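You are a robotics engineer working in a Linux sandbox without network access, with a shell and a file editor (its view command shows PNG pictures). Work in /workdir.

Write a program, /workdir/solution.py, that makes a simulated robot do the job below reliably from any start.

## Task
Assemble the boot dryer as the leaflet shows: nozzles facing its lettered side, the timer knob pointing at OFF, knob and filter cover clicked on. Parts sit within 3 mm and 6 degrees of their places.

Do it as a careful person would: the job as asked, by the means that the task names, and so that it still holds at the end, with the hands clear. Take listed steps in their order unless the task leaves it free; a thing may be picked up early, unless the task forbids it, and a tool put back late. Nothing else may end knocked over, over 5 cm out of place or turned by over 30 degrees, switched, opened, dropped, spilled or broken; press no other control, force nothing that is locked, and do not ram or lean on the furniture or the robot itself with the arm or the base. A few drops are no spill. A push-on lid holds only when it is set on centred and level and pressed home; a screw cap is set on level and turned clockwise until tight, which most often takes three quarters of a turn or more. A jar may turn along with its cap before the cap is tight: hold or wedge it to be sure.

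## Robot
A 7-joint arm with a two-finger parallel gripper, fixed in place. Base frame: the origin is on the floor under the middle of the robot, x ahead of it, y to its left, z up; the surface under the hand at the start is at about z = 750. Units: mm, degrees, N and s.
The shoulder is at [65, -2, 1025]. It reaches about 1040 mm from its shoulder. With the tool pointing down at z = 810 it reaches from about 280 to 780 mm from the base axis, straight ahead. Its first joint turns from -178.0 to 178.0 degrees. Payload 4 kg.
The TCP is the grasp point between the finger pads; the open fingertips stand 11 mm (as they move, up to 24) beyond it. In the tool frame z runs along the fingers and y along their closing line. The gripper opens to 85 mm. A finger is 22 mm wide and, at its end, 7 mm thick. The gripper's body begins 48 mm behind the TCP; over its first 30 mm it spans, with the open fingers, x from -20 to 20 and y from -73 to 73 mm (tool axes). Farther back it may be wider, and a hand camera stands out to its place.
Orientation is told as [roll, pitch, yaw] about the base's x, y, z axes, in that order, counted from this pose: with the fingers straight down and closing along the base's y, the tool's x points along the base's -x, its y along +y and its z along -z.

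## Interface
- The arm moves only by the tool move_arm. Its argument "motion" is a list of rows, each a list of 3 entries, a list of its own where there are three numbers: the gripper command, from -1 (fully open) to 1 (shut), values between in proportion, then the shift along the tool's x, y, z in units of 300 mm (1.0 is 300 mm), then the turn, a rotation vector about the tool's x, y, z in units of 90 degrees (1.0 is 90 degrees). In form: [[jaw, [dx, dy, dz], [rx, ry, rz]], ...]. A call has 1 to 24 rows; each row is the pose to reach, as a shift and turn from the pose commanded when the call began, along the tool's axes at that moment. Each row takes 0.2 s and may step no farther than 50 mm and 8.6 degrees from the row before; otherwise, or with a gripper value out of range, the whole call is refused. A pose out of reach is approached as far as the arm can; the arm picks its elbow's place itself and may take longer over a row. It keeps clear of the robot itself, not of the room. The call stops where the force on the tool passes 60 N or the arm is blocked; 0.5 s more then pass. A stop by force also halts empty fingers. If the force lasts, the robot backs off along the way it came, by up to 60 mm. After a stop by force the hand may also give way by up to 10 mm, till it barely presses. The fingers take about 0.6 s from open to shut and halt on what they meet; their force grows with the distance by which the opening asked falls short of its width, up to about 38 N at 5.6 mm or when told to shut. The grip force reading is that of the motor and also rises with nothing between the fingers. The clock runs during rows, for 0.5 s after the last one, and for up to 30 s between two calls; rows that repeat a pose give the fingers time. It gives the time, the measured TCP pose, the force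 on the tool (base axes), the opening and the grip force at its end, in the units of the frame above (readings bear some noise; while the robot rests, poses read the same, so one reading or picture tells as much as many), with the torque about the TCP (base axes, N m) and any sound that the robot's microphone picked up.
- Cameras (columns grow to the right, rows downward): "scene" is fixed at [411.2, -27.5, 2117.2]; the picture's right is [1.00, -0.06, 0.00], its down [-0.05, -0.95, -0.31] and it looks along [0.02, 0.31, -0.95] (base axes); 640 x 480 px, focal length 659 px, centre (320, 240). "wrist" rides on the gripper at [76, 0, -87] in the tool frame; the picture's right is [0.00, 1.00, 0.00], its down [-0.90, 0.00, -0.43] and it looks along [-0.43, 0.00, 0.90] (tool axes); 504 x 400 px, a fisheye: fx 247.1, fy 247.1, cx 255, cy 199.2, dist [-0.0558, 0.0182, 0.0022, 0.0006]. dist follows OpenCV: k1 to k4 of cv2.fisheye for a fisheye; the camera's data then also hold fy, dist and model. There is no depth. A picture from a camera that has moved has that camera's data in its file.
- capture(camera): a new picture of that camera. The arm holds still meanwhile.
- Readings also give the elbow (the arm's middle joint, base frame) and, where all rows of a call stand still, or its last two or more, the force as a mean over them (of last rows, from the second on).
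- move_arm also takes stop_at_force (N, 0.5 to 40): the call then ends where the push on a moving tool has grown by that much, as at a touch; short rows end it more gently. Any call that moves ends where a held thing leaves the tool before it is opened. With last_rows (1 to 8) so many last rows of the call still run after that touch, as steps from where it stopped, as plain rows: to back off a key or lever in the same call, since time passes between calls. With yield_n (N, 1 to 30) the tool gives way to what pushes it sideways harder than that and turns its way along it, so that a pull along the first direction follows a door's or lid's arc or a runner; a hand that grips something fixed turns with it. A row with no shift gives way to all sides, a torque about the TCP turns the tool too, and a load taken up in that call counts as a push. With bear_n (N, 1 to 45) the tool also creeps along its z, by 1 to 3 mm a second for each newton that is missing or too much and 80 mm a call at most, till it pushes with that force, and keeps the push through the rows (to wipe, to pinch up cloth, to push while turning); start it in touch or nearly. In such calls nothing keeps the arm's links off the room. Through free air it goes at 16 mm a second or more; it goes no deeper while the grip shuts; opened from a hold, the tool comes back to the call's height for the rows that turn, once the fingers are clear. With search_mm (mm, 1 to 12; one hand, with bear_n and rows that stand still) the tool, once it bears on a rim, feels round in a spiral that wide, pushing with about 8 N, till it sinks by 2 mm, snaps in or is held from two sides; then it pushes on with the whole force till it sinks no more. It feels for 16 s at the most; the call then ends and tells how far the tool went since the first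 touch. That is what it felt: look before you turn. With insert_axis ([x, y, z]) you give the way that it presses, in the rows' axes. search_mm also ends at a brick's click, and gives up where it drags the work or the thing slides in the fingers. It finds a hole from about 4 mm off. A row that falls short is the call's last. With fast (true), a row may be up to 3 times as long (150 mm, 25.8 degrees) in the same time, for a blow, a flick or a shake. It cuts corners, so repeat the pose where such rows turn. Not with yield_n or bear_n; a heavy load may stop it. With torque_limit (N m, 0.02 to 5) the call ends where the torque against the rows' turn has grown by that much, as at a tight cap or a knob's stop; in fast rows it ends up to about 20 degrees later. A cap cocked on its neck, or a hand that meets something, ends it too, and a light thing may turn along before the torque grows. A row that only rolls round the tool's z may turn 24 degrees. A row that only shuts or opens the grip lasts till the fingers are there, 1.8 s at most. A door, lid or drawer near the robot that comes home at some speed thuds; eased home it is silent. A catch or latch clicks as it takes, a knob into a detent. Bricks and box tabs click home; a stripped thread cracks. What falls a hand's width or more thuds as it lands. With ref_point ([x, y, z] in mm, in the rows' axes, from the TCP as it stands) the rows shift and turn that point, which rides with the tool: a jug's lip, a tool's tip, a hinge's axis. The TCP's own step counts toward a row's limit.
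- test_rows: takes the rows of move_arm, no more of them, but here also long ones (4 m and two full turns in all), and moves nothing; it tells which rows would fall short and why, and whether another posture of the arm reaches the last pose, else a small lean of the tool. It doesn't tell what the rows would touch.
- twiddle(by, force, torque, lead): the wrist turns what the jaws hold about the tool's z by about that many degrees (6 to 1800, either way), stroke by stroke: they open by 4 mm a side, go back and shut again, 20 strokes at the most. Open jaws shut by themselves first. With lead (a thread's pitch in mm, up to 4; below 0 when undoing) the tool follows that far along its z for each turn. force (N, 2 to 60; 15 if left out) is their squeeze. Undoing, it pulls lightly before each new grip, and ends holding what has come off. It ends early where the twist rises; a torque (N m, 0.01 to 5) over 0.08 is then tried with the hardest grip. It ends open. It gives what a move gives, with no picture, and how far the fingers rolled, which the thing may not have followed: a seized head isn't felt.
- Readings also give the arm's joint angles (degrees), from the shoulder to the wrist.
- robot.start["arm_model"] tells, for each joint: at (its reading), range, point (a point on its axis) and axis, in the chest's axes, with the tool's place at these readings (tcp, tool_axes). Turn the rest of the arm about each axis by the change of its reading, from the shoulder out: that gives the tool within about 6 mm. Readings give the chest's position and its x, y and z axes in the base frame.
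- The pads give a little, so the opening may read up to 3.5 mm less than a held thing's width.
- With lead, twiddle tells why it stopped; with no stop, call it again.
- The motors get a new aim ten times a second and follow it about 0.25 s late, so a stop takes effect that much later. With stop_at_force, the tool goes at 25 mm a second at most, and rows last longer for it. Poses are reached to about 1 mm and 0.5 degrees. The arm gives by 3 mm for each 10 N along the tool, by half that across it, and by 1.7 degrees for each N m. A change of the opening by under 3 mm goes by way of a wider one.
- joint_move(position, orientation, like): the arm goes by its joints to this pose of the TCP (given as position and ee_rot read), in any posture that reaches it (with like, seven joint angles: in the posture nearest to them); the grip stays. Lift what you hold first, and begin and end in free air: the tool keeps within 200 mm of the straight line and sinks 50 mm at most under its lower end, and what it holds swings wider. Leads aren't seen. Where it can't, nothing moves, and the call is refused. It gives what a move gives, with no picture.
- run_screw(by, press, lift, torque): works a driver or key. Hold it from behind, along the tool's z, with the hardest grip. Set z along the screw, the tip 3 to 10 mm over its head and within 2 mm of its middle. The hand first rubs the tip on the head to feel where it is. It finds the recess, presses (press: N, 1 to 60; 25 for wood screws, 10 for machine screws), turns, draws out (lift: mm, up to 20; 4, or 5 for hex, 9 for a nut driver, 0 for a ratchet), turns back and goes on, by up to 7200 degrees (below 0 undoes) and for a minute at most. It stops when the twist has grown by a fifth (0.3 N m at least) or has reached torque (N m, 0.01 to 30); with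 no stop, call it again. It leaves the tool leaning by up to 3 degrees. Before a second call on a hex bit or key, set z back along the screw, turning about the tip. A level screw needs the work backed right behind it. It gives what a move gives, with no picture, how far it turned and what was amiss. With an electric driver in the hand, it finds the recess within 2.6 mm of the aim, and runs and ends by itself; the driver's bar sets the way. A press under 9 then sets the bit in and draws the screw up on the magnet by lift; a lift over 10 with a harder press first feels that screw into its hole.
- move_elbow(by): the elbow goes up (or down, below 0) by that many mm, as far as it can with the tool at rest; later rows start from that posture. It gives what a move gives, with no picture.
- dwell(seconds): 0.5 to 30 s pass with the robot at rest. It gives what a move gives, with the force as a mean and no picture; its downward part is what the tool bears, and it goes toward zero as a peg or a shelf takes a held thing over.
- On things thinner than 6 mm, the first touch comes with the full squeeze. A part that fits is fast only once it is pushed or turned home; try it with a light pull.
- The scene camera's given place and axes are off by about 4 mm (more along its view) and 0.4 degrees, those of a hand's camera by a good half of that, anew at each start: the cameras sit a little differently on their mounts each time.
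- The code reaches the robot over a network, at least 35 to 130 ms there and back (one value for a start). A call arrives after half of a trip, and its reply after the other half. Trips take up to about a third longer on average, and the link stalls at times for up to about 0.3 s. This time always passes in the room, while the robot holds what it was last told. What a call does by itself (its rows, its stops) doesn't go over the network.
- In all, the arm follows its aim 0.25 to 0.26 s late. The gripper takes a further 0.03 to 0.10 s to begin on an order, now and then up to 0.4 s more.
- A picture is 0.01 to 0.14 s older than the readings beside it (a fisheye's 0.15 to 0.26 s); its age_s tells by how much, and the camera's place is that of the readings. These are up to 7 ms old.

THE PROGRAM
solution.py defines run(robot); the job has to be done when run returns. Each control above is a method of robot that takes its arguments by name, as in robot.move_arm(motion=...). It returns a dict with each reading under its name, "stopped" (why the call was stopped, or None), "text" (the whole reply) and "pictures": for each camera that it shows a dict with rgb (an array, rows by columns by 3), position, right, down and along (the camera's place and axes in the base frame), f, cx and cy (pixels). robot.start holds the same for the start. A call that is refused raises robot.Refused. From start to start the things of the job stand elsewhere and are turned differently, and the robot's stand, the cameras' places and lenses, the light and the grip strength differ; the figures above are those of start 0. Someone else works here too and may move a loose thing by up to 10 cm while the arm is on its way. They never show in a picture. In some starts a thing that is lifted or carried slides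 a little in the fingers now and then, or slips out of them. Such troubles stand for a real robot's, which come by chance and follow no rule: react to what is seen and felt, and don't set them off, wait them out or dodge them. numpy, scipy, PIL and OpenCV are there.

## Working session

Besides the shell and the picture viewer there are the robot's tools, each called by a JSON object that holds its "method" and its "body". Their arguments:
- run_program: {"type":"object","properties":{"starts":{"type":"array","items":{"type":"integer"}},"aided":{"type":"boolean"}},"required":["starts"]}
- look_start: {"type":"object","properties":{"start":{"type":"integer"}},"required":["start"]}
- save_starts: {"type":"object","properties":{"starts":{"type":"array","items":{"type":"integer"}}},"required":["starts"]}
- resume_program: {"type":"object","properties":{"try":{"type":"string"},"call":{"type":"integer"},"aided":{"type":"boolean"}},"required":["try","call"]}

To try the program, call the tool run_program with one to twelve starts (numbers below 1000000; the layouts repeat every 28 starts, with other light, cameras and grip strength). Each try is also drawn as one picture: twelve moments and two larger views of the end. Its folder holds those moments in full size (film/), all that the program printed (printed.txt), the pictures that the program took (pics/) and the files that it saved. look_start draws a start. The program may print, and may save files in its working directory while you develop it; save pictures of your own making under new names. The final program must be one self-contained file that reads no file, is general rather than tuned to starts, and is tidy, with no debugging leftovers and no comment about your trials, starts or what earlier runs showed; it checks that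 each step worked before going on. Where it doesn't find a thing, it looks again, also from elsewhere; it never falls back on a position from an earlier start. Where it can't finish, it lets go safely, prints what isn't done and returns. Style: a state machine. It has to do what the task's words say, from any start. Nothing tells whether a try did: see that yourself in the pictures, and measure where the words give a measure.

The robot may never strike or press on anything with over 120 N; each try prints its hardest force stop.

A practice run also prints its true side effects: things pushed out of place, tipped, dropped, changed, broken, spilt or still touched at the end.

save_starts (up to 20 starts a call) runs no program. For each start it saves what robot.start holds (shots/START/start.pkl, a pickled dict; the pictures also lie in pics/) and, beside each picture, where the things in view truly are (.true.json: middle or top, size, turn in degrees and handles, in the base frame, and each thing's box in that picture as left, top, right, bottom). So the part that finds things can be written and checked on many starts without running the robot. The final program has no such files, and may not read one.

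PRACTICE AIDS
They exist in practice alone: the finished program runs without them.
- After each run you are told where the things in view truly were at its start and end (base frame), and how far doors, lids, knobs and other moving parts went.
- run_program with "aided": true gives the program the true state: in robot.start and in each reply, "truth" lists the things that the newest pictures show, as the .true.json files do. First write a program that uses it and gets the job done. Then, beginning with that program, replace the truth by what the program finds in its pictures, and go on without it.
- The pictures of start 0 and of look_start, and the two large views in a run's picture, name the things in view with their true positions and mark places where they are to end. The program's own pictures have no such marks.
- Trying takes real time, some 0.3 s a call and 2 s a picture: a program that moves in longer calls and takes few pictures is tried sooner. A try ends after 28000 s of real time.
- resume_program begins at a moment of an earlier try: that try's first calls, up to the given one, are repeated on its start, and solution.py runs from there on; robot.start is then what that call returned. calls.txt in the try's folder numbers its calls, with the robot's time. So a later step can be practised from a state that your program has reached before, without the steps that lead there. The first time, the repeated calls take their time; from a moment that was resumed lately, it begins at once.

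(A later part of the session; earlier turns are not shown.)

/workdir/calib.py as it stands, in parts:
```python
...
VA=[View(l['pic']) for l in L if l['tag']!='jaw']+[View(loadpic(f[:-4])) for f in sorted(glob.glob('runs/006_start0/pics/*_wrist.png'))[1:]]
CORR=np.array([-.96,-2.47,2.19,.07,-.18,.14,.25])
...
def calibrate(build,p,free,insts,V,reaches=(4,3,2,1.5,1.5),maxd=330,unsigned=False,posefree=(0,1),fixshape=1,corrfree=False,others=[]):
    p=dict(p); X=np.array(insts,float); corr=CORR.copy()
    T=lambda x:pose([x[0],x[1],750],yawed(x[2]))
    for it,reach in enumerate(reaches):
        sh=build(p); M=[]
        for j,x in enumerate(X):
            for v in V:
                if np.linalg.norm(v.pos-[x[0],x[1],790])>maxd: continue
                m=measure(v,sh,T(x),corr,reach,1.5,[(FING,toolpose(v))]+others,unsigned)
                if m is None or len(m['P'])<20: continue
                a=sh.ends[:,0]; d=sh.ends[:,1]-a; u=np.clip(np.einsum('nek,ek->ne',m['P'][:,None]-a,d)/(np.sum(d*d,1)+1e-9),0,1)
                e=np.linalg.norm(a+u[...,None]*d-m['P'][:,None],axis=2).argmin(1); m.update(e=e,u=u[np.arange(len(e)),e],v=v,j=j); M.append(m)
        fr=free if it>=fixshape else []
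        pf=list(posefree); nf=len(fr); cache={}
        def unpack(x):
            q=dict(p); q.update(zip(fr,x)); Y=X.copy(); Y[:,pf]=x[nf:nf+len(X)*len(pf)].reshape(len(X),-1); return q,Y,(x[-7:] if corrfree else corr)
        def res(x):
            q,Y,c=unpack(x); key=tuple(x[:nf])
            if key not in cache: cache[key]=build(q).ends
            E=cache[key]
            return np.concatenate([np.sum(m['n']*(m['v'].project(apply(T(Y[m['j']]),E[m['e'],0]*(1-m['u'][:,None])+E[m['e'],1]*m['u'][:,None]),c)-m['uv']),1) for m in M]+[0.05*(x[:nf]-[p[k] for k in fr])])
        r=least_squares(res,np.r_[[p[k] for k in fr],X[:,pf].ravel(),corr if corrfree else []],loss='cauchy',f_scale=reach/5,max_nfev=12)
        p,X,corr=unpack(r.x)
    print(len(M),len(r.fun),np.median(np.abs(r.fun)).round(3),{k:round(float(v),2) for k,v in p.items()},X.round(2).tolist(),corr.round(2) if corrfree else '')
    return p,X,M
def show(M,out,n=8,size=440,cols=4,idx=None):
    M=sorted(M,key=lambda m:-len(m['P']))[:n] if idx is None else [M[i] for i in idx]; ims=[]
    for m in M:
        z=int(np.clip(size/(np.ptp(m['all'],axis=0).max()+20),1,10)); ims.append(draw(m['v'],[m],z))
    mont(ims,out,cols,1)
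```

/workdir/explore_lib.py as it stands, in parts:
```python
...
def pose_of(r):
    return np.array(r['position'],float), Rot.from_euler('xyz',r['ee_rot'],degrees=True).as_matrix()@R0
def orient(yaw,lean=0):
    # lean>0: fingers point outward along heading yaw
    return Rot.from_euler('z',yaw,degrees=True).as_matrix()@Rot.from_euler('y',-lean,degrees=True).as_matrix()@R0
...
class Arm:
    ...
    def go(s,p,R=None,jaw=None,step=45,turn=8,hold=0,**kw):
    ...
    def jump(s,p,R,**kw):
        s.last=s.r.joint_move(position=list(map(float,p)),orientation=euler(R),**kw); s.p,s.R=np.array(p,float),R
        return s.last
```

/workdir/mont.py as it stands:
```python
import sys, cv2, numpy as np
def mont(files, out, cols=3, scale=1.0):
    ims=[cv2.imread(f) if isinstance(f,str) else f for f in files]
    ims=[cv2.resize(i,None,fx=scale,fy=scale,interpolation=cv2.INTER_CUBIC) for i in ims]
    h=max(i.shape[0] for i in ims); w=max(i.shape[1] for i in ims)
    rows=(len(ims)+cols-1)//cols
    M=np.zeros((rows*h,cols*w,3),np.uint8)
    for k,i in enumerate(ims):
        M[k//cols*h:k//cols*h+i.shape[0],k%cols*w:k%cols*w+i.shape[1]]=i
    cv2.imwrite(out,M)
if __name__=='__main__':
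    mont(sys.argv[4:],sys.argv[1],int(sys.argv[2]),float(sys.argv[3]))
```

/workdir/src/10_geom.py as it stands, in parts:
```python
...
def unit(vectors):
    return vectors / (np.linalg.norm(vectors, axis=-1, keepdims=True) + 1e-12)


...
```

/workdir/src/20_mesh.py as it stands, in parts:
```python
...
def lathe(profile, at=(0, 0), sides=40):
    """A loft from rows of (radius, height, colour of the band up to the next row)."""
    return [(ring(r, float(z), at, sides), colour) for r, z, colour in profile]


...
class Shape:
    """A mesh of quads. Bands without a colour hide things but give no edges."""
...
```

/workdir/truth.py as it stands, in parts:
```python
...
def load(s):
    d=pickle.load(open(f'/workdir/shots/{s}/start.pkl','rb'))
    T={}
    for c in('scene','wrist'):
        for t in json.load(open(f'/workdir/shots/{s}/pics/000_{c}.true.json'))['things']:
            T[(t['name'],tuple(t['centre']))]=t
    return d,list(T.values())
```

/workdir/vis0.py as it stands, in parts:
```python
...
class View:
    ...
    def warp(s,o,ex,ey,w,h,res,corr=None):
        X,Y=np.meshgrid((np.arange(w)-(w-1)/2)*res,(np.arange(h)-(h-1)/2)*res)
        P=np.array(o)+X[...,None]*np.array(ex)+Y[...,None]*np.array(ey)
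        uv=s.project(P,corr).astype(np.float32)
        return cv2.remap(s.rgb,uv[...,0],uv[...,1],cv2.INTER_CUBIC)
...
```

View /workdir/v/a.png

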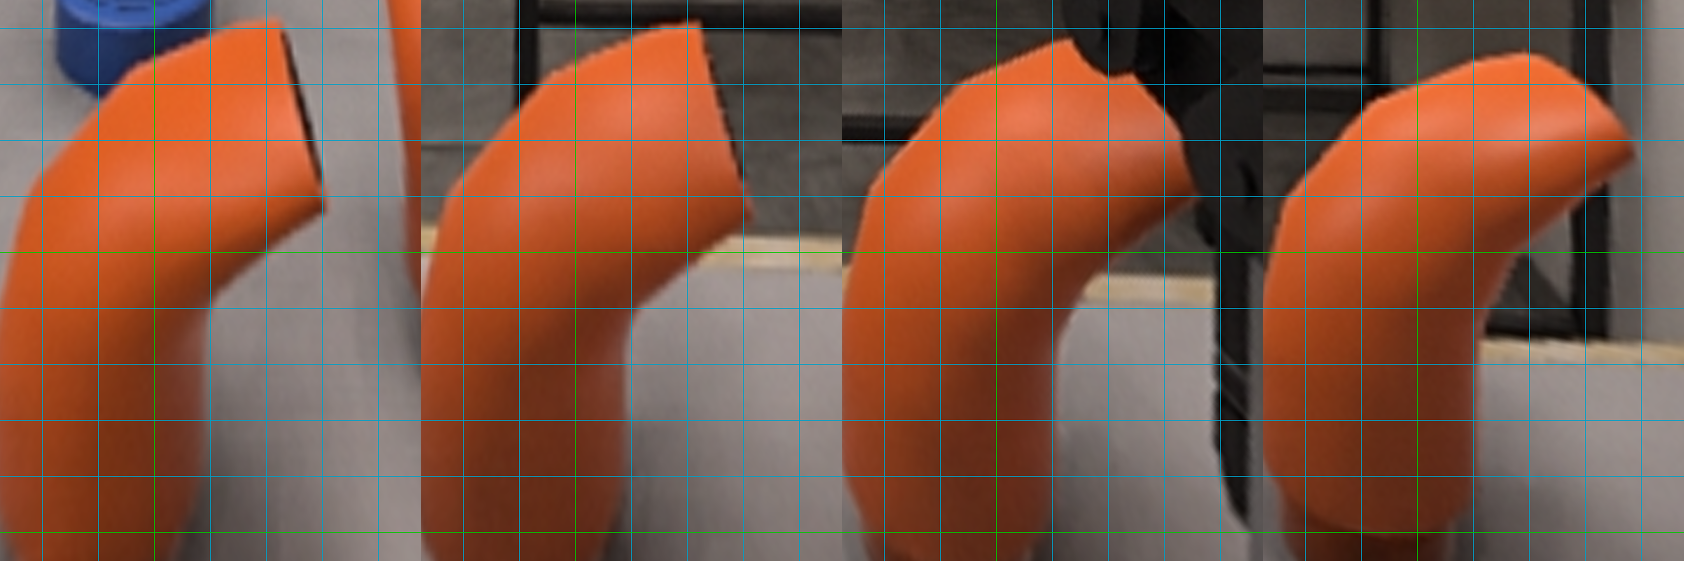

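```bash
cd /workdir; sed -i 's/pose(\[x\[0\],x\[1\],750\]/pose([x[0],x[1],749.4]/; s/^CORR=.*/CORR=np.array([-.85,-2.53,2.23,.05,-.11,-.06,.43])/' calib.py; cat > c3.py <<'E'
from calib import *
O=(215,85,30)
def oval(y,z,tilt,a,b,sides=40):
    t=np.arange(sides)*2*np.pi/sides; c,s=np.cos(np.radians(tilt)),np.sin(np.radians(tilt))
    return np.c_[a*np.cos(t),-y+b*np.sin(t)*c,z+b*np.sin(t)*s]
def noz(p):
    lo=lathe([(0,0,O),(15,0,O),(15,16,O),(19,16,O),(19,p['z0'],O)])
    for i in(1,2,3,4): lo.append((oval(*[p[k+str(i)] for k in 'yztab']),O))
    y,z,t,a,b=[p[k+'4'] for k in 'yztab']
    lo+=[(oval(y,z,t,a-p['w'],b-p['w']),HOLE),(oval(y,z,t,0,0),HOLE)]
    return Shape(*lo)
p=dict(z0=32,w=2.5)
for i,r in enumerate([(2,46,20,19.3,18),(10,59,42,20,16),(22,68,62,20.5,13),(35,73,75,21,10)],1): p.update({k+str(i):v for k,v in zip('yztab',r)})
def ax(c,y): a=np.radians(y-90); return [c[0]-9.5*np.cos(a),c[1]+.7-9.5*np.sin(a),y]
p,X,M=calibrate(noz,p,list(p),[ax((516,101),133),ax((544,180),-146)],VA,(5,5,4,3,2,2,1.5,1.5),posefree=(0,1,2),maxd=260)
print([ax((516,101),133),ax((544,180),-146)]); q=noz(p).quads.reshape(-1,3); print(q.min(0),q.max(0))
show(M,'v/a.png',8)
ims=[]
a=np.radians(128.14); ex=np.array([np.cos(a),np.sin(a),0]); ey=np.array([-np.sin(a),np.cos(a),0]); S=np.array([438.03,453.95,749.4])-42*ey
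for v in sorted(VA,key=lambda v:np.linalg.norm(v.pos-S))[:14]:
    d=v.pos-S-[0,0,60]
    r=unit(np.cross(UP,d)); 
    if np.hypot(*d[:2])/d[2]<.3: im=v.warp(S+[0,0,64],ex,-ey,241,321,.1,CORR)
    else: im=v.warp(S+[0,0,60],r,[0,0,-1],241,321,.1,CORR)
    im=im[:,:,::-1].copy()
    cv2.line(im,(120,0),(120,20),(0,200,0),1);cv2.line(im,(120,300),(120,320),(0,200,0),1)
    for y in range(10,320,50): cv2.line(im,(0,y),(30,y),(0,200,0),1)
    cv2.putText(im,str((np.array([d@ex,d@ey,d[2]])).round().astype(int)),(30,15),0,.5,(0,0,255),1)
    if im.std()>12: ims.append(im)
mont(ims,'v/b.png',7,1)
E
time python3 c3.py
```

```text
Traceback (most recent call last):
  File "/workdir/c3.py", line 15, in <module>
    p,X,M=calibrate(noz,p,list(p),[ax((516,101),133),ax((544,180),-146)],VA,(5,5,4,3,2,2,1.5,1.5),posefree=(0,1,2),maxd=260)
          ~~~~~~~~~^^^^^^^^^^^^^^^^^^^^^^^^^^^^^^^^^^^^^^^^^^^^^^^^^^^^^^^^^^^^^^^^^^^^^^^^^^^^^^^^^^^^^^^^^^^^^^^^^^^^^^^^^
  File "/workdir/calib.py", line 15, in calibrate
    sh=build(p); M=[]
  File "/workdir/c3.py", line 11, in noz
    return Shape(*lo)
  File "<string>", line 34, in __init__
ValueError: too many values to unpack (expected 2)

real	0m0.505s
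user	0m0.601s
sys	0m0.051s
```

View /workdir/v/a.png

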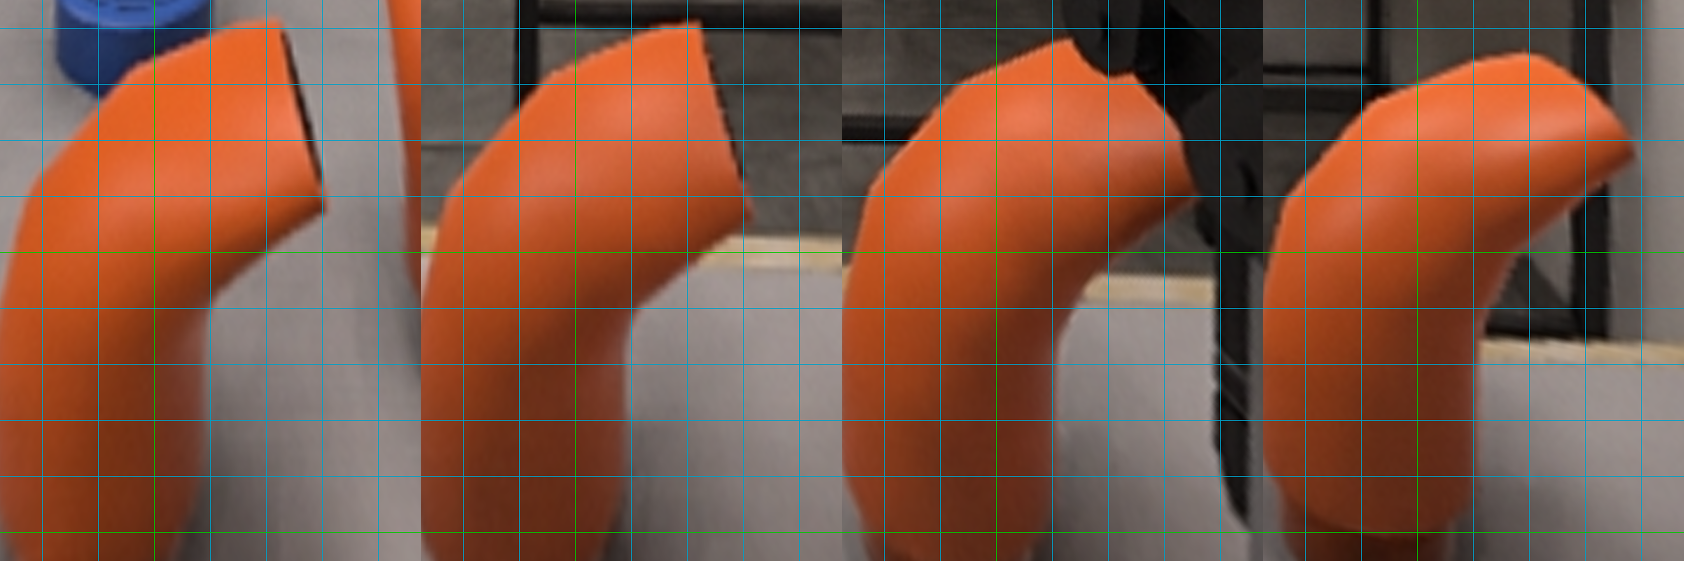

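View /workdir/v/b.png

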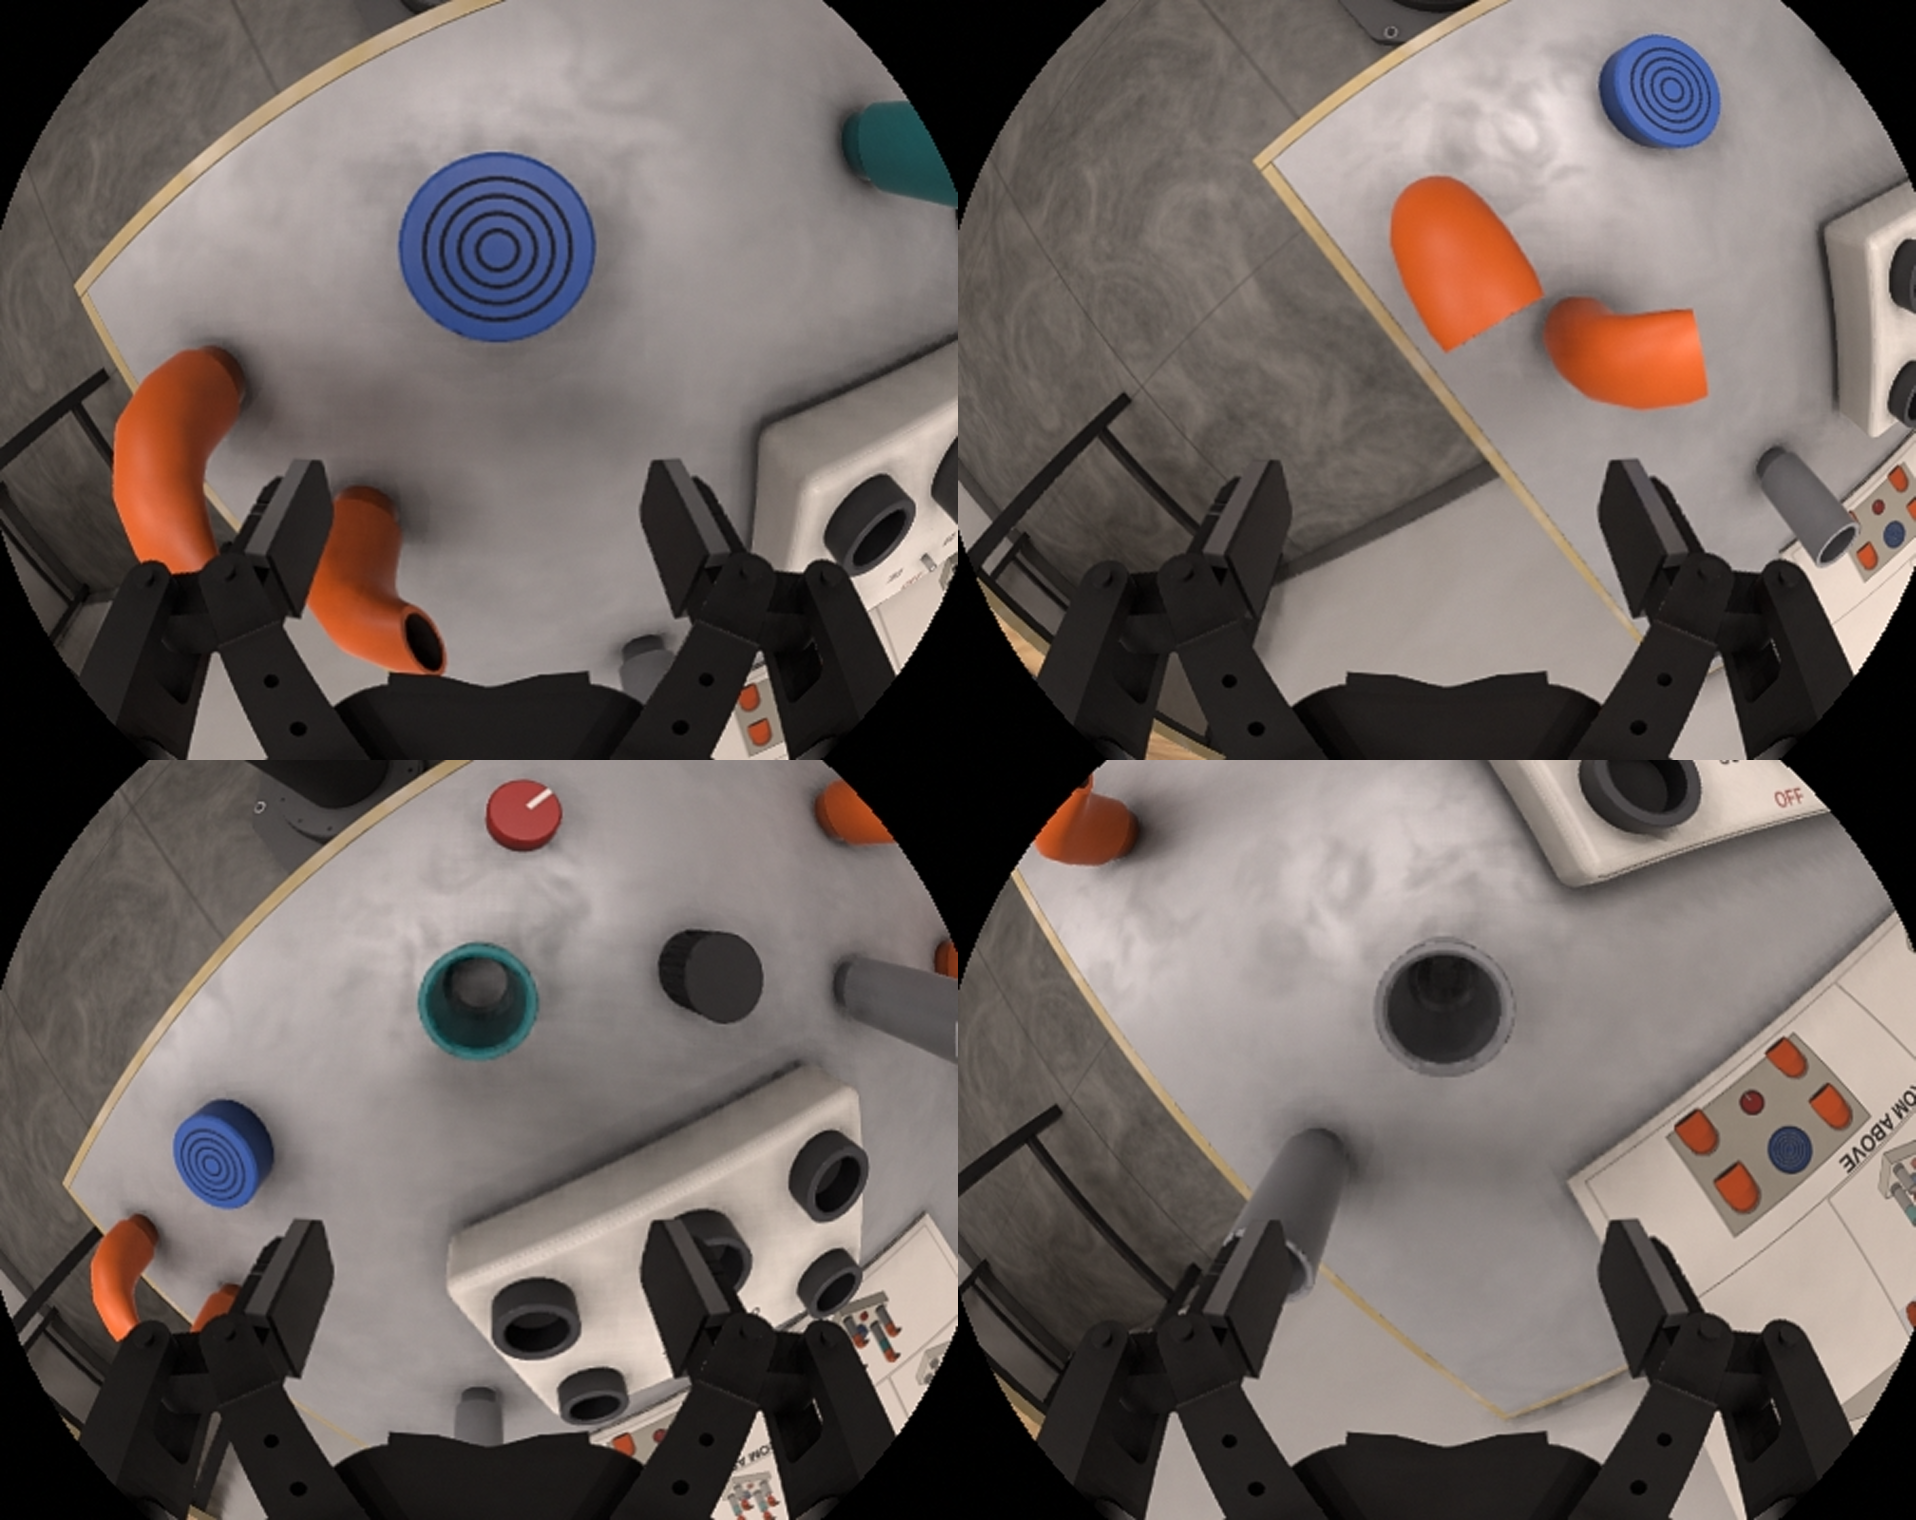

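```bash
cd /workdir; sed -i 's/return Shape(\*lo)/return Shape(lo)/' c3.py; time python3 c3.py && python3 -c "
import cv2
from mont import mont
a=cv2.imread('v/a.png');b=cv2.imread('v/b.png');a=cv2.resize(a,None,fx=.6,fy=.6,interpolation=cv2.INTER_AREA)
import numpy as np
W=max(a.shape[1],b.shape[1]);M=np.zeros((a.shape[0]+b.shape[0],W,3),np.uint8);M[:a.shape[0],:a.shape[1]]=a;M[a.shape[0]:,:b.shape[1]]=b;cv2.imwrite('v/c.png',M)"
```

```text
21 3647 0.238 {'z0': 36.35, 'w': 2.02, 'y1': 2.17, 'z1': 50.07, 't1': 22.02, 'a1': 19.54, 'b1': 17.63, 'y2': 12.03, 'z2': 64.23, 't2': 48.23, 'a2': 20.73, 'b2': 14.39, 'y3': 27.24, 'z3': 73.92, 't3': 56.08, 'a3': 20.77, 'b3': 9.79, 'y4': 35.62, 'z4': 76.89, 't4': 70.15, 'a4': 19.18, 'b4': 8.21} [[508.4, 95.66, 132.79], [550.11, 173.34, -145.31]] 
[[np.float64(509.0521398346179), np.float64(95.22101557940627), 133], [np.float64(549.3123325829721), np.float64(172.8241430607271), -146]]
[-20.77214151 -38.41057902   0.        ] [20.77214151 19.         84.61110757]
real	0m6.606s
user	0m12.461s
sys	0m0.241s
```

View /workdir/v/c.png

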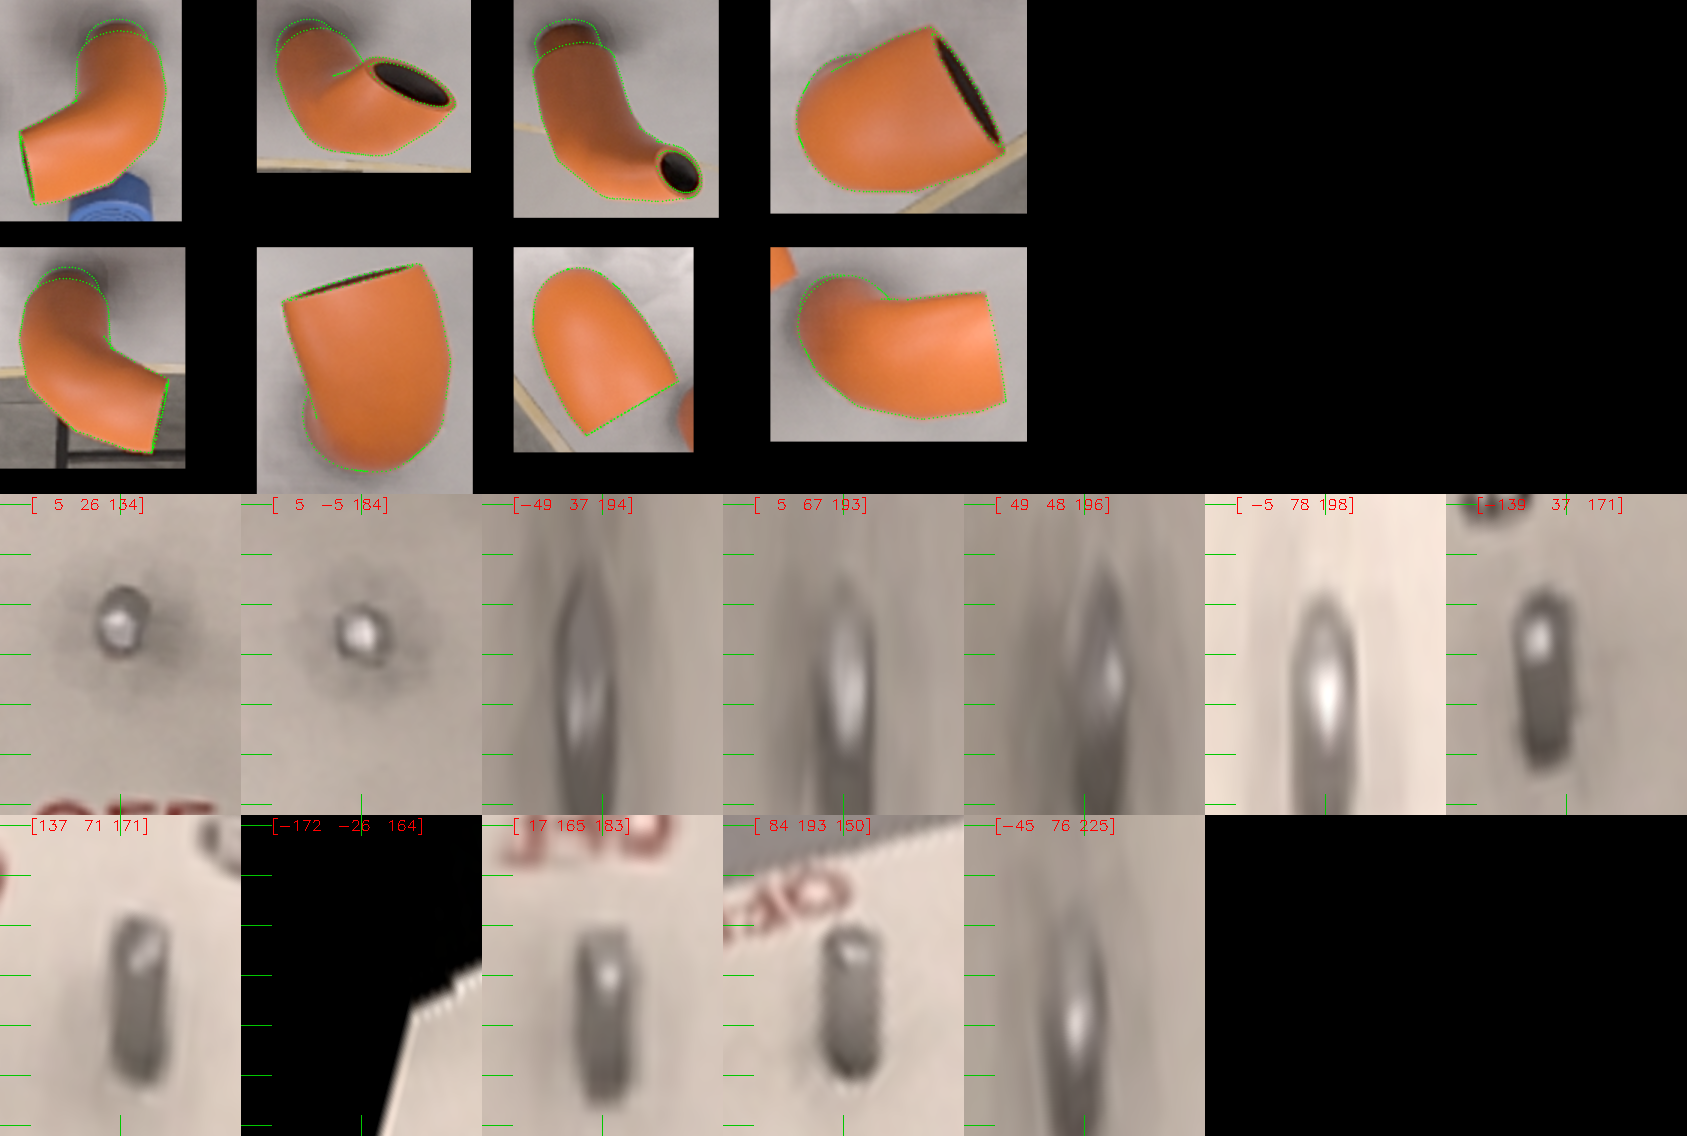

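```bash
cd /workdir
cat explore_lib.py > solution.py; cat >> solution.py <<'E'
def run(robot):
    a=Arm(robot)
    log=[]
    s=robot.start['pictures']['scene']; C=np.array(s['position'])
    p=C+np.array(s['along'])*560+np.array(s['down'])*40
    print(p)
    d=np.array(s['along']); z=np.array(s['down'],float); 
    for name,x in(('side',np.array(s['right'],float)),('front',d)):
      for sg in (1,):
        R=np.c_[x*sg,np.cross(z,x*sg),z]; u,_,vt=np.linalg.svd(R); R=u@vt
        try: a.jump(p,R)
        except robot.Refused as e: print(e); continue
        for j in((-1,) if name=='side' else(-1,-.35,.1,1)):
            a.go(a.p,jaw=j,hold=4); c=robot.capture(camera='scene')
            log.append(dict(tag=name,pic=c['pictures']['scene'],read={k:v for k,v in a.last.items() if k not in('pictures',)}))
    pickle.dump(log,open('data_b.pkl','wb'))
E
```

```text
(no output)
```

{"method": "run_program", "body": {"starts": [1], "aided": true}}

```text
start 1: the program ran to its end; ended at 17 s after 12 calls; force stops 0; side effects: none; picture: runs/008_start1/film.png
truly, at the start (base frame, mm): boot dryer base middle [354.0, 497.0, 787.0], turned 4.0 degrees; grey air tube middle [121.0, 526.0, 798.0], turned 2.0 degrees; orange nozzle middle [164.0, 429.0, 792.0], turned -40.0 degrees; grey air tube middle [557.0, 606.0, 798.0], turned 93.0 degrees; orange nozzle middle [497.0, 327.0, 792.0], turned -28.0 degrees; grey air tube middle [70.0, 381.0, 798.0], turned -1.0 degrees; teal extension tube middle [-14.0, 623.0, 783.0], turned -142.0 degrees; orange nozzle middle [57.0, 452.0, 792.0], turned 107.0 degrees; grey air tube middle [588.0, 464.0, 798.0], turned -134.0 degrees; teal extension tube middle [629.0, 336.0, 783.0], turned 17.0 degrees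; orange nozzle middle [621.0, 563.0, 792.0], turned 171.0 degrees; black odour filter middle [247.0, 351.0, 767.0], turned 10.0 degrees; blue filter cover middle [416.0, 338.0, 762.0], turned -171.0 degrees; red timer knob middle [313.0, 321.0, 759.0], turned -63.0 degrees; black brush middle [-105.0, 410.0, 766.0], turned -23.0 degrees
truly, at the end (base frame, mm): boot dryer base middle [354.0, 497.0, 787.0], turned 4.0 degrees; grey air tube middle [121.0, 526.0, 798.0], turned 2.0 degrees; orange nozzle middle [164.0, 429.0, 792.0], turned -40.0 degrees; grey air tube middle [557.0, 606.0, 798.0], turned 93.0 degrees; orange nozzle middle [497.0, 327.0, 792.0], turned -28.0 degrees; grey air tube middle [70.0, 381.0, 798.0], turned -1.0 degrees; teal extension tube middle [-14.0, 623.0, 783.0], turned -142.0 degrees; grey air tube middle [588.0, 464.0, 798.0], turned -134.0 degrees; teal extension tube middle [629.0, 336.0, 783.0], turned 17.0 degrees; orange nozzle middle [621.0, 563.0, 792.0], turned 171.0 degrees; black odour filter middle [247.0, 351.0, 767.0], turned 10.0 degrees; blue filter cover middle [416.0, 338.0, 762.0], turned -171.0 degrees; red timer knob middle [313.0, 321.0, 759.0], turned -63.0 degrees
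[ 634.852  303.456 1052.356]
```

```bash
cd /workdir; python3 - <<'E'
from vis0 import *
from mont import mont
L=pickle.load(open('runs/008_start1/data_b.pkl','rb'))
ims=[]
for l in L:
    p,R=pose_of(l['read']); v=View(l['pic']); ex=R[:,0] if l['tag']=='side' else -R[:,1]
    im=v.warp(p-R[:,2]*110,ex,R[:,2],441,601,0.5)[:,:,::-1].copy(); im=(255*(im/255.)**0.55).astype(np.uint8)
    for x in range(-100,101,20): cv2.line(im,(220+2*x,0),(220+2*x,600),(0,200,0) if x==0 else (200,160,0),1)
    for z in range(-260,41,20): cv2.line(im,(0,520+2*z),(440,520+2*z),(0,200,0) if z%100==0 else (200,160,0),1)
    ims.append(im); print(l['read']['width'])
mont([ims[0],ims[1],ims[3],ims[4]],'v/a.png',4,1)
E
```

```text
85.0
85.0
57.1
38.0
0.1
```

View /workdir/v/a.png

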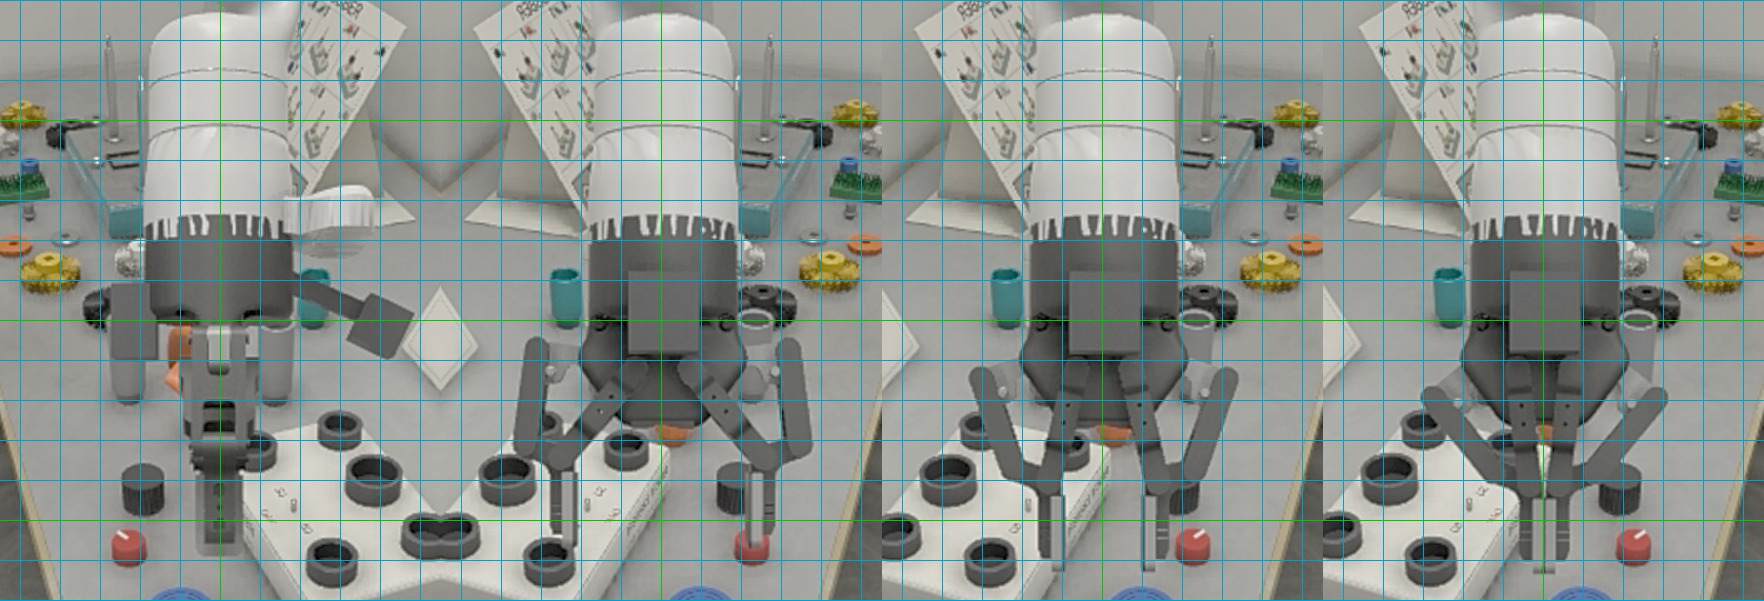

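```bash
cd /workdir
cat explore_lib.py > solution.py; cat >> solution.py <<'E'
def run(robot):
    a=Arm(robot); bias=np.array([.11,1.02,.8]); Z=749.4; log=[]
    def rep(tag):
        r=a.last; p,R=pose_of(r)
        extra=[l for l in r['text'].split('\n') if l.split(':')[0] not in('clock','position','ee_rot','wrist_force','wrist_torque','width','gripper_force','joint angles','elbow','chest position','chest axes') and not l.startswith('joints allow')]
        print(tag,np.round(p+bias-[0,0,Z],1),r['ee_rot'],'F',r['wrist_force'],'w',r['width'],r['gripper_force'],extra,[k for k in r if k not in robot.start])
    def to(p,R=None,n=1,tol=.25,**kw):
        p=np.array(p,float)+[0,0,Z]-bias; R=a.R if R is None else R; es=[]
        for i in range(n):
            a.p,a.R=pose_of(a.last); a.go(p,R,hold=2,**kw); e=pose_of(a.last)[0]-p; es.append(np.round(e,1).tolist())
            if np.abs(e).max()<tol: break
        if n>1: print('   servo',es)
    def shot(tag):
        c=robot.capture(camera='wrist'); log.append(dict(tag=tag,pic=c['pictures']['wrist'],read={k:v for k,v in a.last.items() if k not in('pictures',)},truth=c['truth'])); pickle.dump(log,open('data_c.pkl','wb'))
    def tip(w): return 11+57.15*(np.sqrt(1-((w/2-5)/57.15)**2)-.755)
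    def jaw(w): a.p,a.R=pose_of(a.last); a.go(a.p,jaw=1-w/42.5,hold=3)
    yb=128.14; Bm=Rot.from_euler('z',yb,degrees=True).as_matrix()[:2,:2]; B=lambda x,y:np.array([438.03,453.95])+Bm@[x,y]
    def job(name,src,w,ztip,dst,zrim,depth,yaw0,yaw1,press=20):
        h=ztip+tip(w); R=orient(yaw0); H=max(200,zrim+h+60)
        jaw(w+18); to([*(pose_of(a.last)[0][:2]),max(H,pose_of(a.last)[0][2]-Z)]); to([*src,H],R); to([*src,h+60]); to([*src,h],n=3); jaw(0); rep(name+' grip')
        to([*src,H]); rep('lifted'); shot(name+' held')
        to([*dst,H],orient(yaw1)); to([*dst,zrim+h+4],n=4); shot(name+' hover'); print('   rim at',zrim+h)
        for k in range(1,int(depth/4)+4):
            a.p,a.R=pose_of(a.last); a.go(a.p-[0,0,4],step=2,hold=1,stop_at_force=press); rep('   down')
            if a.last['stopped'] or a.last['wrist_force'][2]>press or pose_of(a.last)[0][2]+bias[2]-Z<zrim+h-depth+.5: break
        jaw(w+14); rep('open'); to([*dst,H]); shot(name+' done')
    job('filter',(285.98,412.3),40,21,B(0,36),74,19,218,218)
    job('cover',(421.19,187.01),57,8,B(0,36),74,30,218,218,35)
    job('knob',(236.4,317.69),32,4,B(0,-40),66,20,234-90,218,35)
    job('tube',(618.6,364.2),38,68,B(-80,43),70,25,218,218)
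    job('teal',(317.45,317.18),38,38,B(-80,43),150,25,218,218)
    job('nozzle',(508.4,95.66),40,36,B(-80,43),200,25,222.8,218.14)
    job('tube',(259.52,517.21),38,68,B(80,-43)+[1.5,0],70,25,218,218,10)
E
```

```text
(no output)
```

{"method": "run_program", "body": {"starts": [0], "aided": true}}

```text
start 0: the program ran to its end; ended at 244 s after 190 calls; force stops 0; side effects: none; picture: runs/009_start0/film.png
truly, at the start (base frame, mm): boot dryer base middle [438.0, 453.0, 787.0], turned 128.0 degrees; grey air tube middle [250.0, 680.0, 798.0], turned 147.0 degrees; orange nozzle middle [159.0, 489.0, 792.0], turned -135.0 degrees; grey air tube middle [720.0, 314.0, 798.0], turned -25.0 degrees; orange nozzle middle [516.0, 101.0, 792.0], turned 133.0 degrees; grey air tube middle [260.0, 517.0, 798.0], turned -61.0 degrees; teal extension tube middle [103.0, 455.0, 783.0], turned -38.0 degrees; orange nozzle middle [198.0, 619.0, 792.0], turned -129.0 degrees; grey air tube middle [618.0, 363.0, 798.0], turned -145.0 degrees; teal extension tube middle [317.0, 317.0, 783.0], turned 34.0 degrees; orange nozzle middle [544.0, 180.0, 792.0], turned -146.0 degrees; black odour filter middle [286.0, 412.0, 767.0], turned -24.0 degrees; blue filter cover middle [421.0, 186.0, 762.0], turned -1.0 degrees; red timer knob middle [236.0, 317.0, 759.0], turned -126.0 degrees
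truly, at the end (base frame, mm): boot dryer base middle [438.0, 453.0, 787.0], turned 128.0 degrees; grey air tube middle [250.0, 680.0, 798.0], turned 147.0 degrees; orange nozzle middle [159.0, 489.0, 792.0], turned -135.0 degrees; grey air tube middle [720.0, 314.0, 798.0], turned -25.0 degrees; orange nozzle middle [462.0, 370.0, 976.0], turned 127.0 degrees; grey air tube middle [422.0, 543.0, 852.0], turned -61.0 degrees; teal extension tube middle [103.0, 455.0, 783.0], turned -38.0 degrees; orange nozzle middle [198.0, 619.0, 792.0], turned -129.0 degrees; grey air tube middle [453.0, 363.0, 852.0], turned -141.0 degrees; teal extension tube middle [454.0, 364.0, 917.0], turned 72.0 degrees; orange nozzle middle [544.0, 180.0, 792.0], turned -146.0 degrees; blue filter cover middle [410.0, 431.0, 828.0], turned 3.0 degrees; red timer knob middle [469.0, 478.0, 812.0], turned -52.0 degrees; leaflet middle [615.0, 657.0, 883.0], turned -40.0 degrees
 the tool's z of"]
   down [454.1 365.2 242.1] [-0.2, 0.0, -142.1] F [-0.3, -0.1, 6.6] w 41.1 37.4 [] ["joints allow a turn about the tool's z of"]
   down [454.7 365.5 242.1] [-0.3, 0.5, -142.0] F [-0.3, -0.2, 12.0] w 41.1 37.6 [] ["joints allow a turn about the tool's z of"]
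   down [454.8 365.5 242. ] [-0.3, 0.9, -142.0] F [0.2, -0.7, 16.5] w 41.1 37.9 [] ["joints allow a turn about the tool's z of"]
   down [456.3 366.4 241.8] [-0.4, 1.2, -142.0] F [-0.3, 0.3, 21.3] w 40.7 37.8 [] ["joints allow a turn about the tool's z of"]
open [456.6 366.4 241.7] [-0.4, 1.3, -142.0] F [0.3, -0.5, 1.1] w 54.5 0.0 ['mean force: [-0.01, 0.05, -0.18]'] ['mean force', "joints allow a turn about the tool's z of"]
STOP None [ -2.7  -0.7 -14.9]
   servo [[-1.3, 0.6, -0.6], [-0.5, -0.3, 0.1], [1.0, 0.4, -0.1]]
tube grip [260.5 517.7  91.3] [0.0, -0.4, -142.1] F [-0.9, 0.0, -0.5] w 37.5 37.6 ['mean force: [-0.16, -0.01, 0.09]'] ['mean force', "joints allow a turn about the tool's z of"]
lifted [260.1 515.5 223.1] [0.0, -0.4, -142.1] F [0.1, -0.6, -0.5] w 37.5 38.0 ['mean force: [0.23, -0.53, 0.87]'] ['mean force', "joints allow a turn about the tool's z of"]
   servo [[0.7, -1.5, 0.1], [-0.3, 0.3, -0.1], [0.6, 0.5, 0.0], [-0.5, 0.4, 0.0]]
   rim at 161.26043614215644
   down [423.5 544.  161.1] [0.1, 0.0, -142.0] F [-0.1, -0.2, -0.2] w 37.5 37.9 [] ["joints allow a turn about the tool's z of"]
   down [422.3 543.6 156.9] [0.1, 0.0, -142.0] F [-0.3, -0.3, -0.8] w 37.5 37.5 [] ["joints allow a turn about the tool's z of"]
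   down [423.1 543.7 153.4] [0.1, -0.2, -142.0] F [-1.1, -1.1, -1.1] w 37.5 38.1 [] ["joints allow a turn about the tool's z of"]
   down [422.5 544.  150.3] [0.1, 0.0, -142.0] F [-1.1, 0.1, -0.1] w 37.5 37.6 [] ["joints allow a turn about the tool's z of"]
   down [422.7 543.9 145.9] [0.2, 0.0, -142.0] F [0.2, -0.4, -0.4] w 37.5 38.1 [] ["joints allow a turn about the tool's z of"]
   down [422.8 544.  145.4] [0.2, -0.1, -142.0] F [-1.1, -3.0, 4.4] w 37.5 37.8 [] ["joints allow a turn about the tool's z of"]
   down [422.8 544.  145.4] [0.2, 0.0, -142.0] F [-2.4, -3.8, 9.3] w 37.5 37.7 [] ["joints allow a turn about the tool's z of"]
   down [423.1 544.3 145.4] [0.1, 0.3, -141.9] F [-2.9, -5.7, 14.3] w 37.5 38.3 [] ["joints allow a turn about the tool's z of"]
open [423.  544.4 145.6] [0.1, 0.3, -141.9] F [-0.5, -0.1, 0.9] w 52.2 0.0 ['mean force: [0.0, -0.04, -0.09]'] ['mean force', "joints allow a turn about the tool's z of"]
STOP None [  1.2   1.  -13. ]
```

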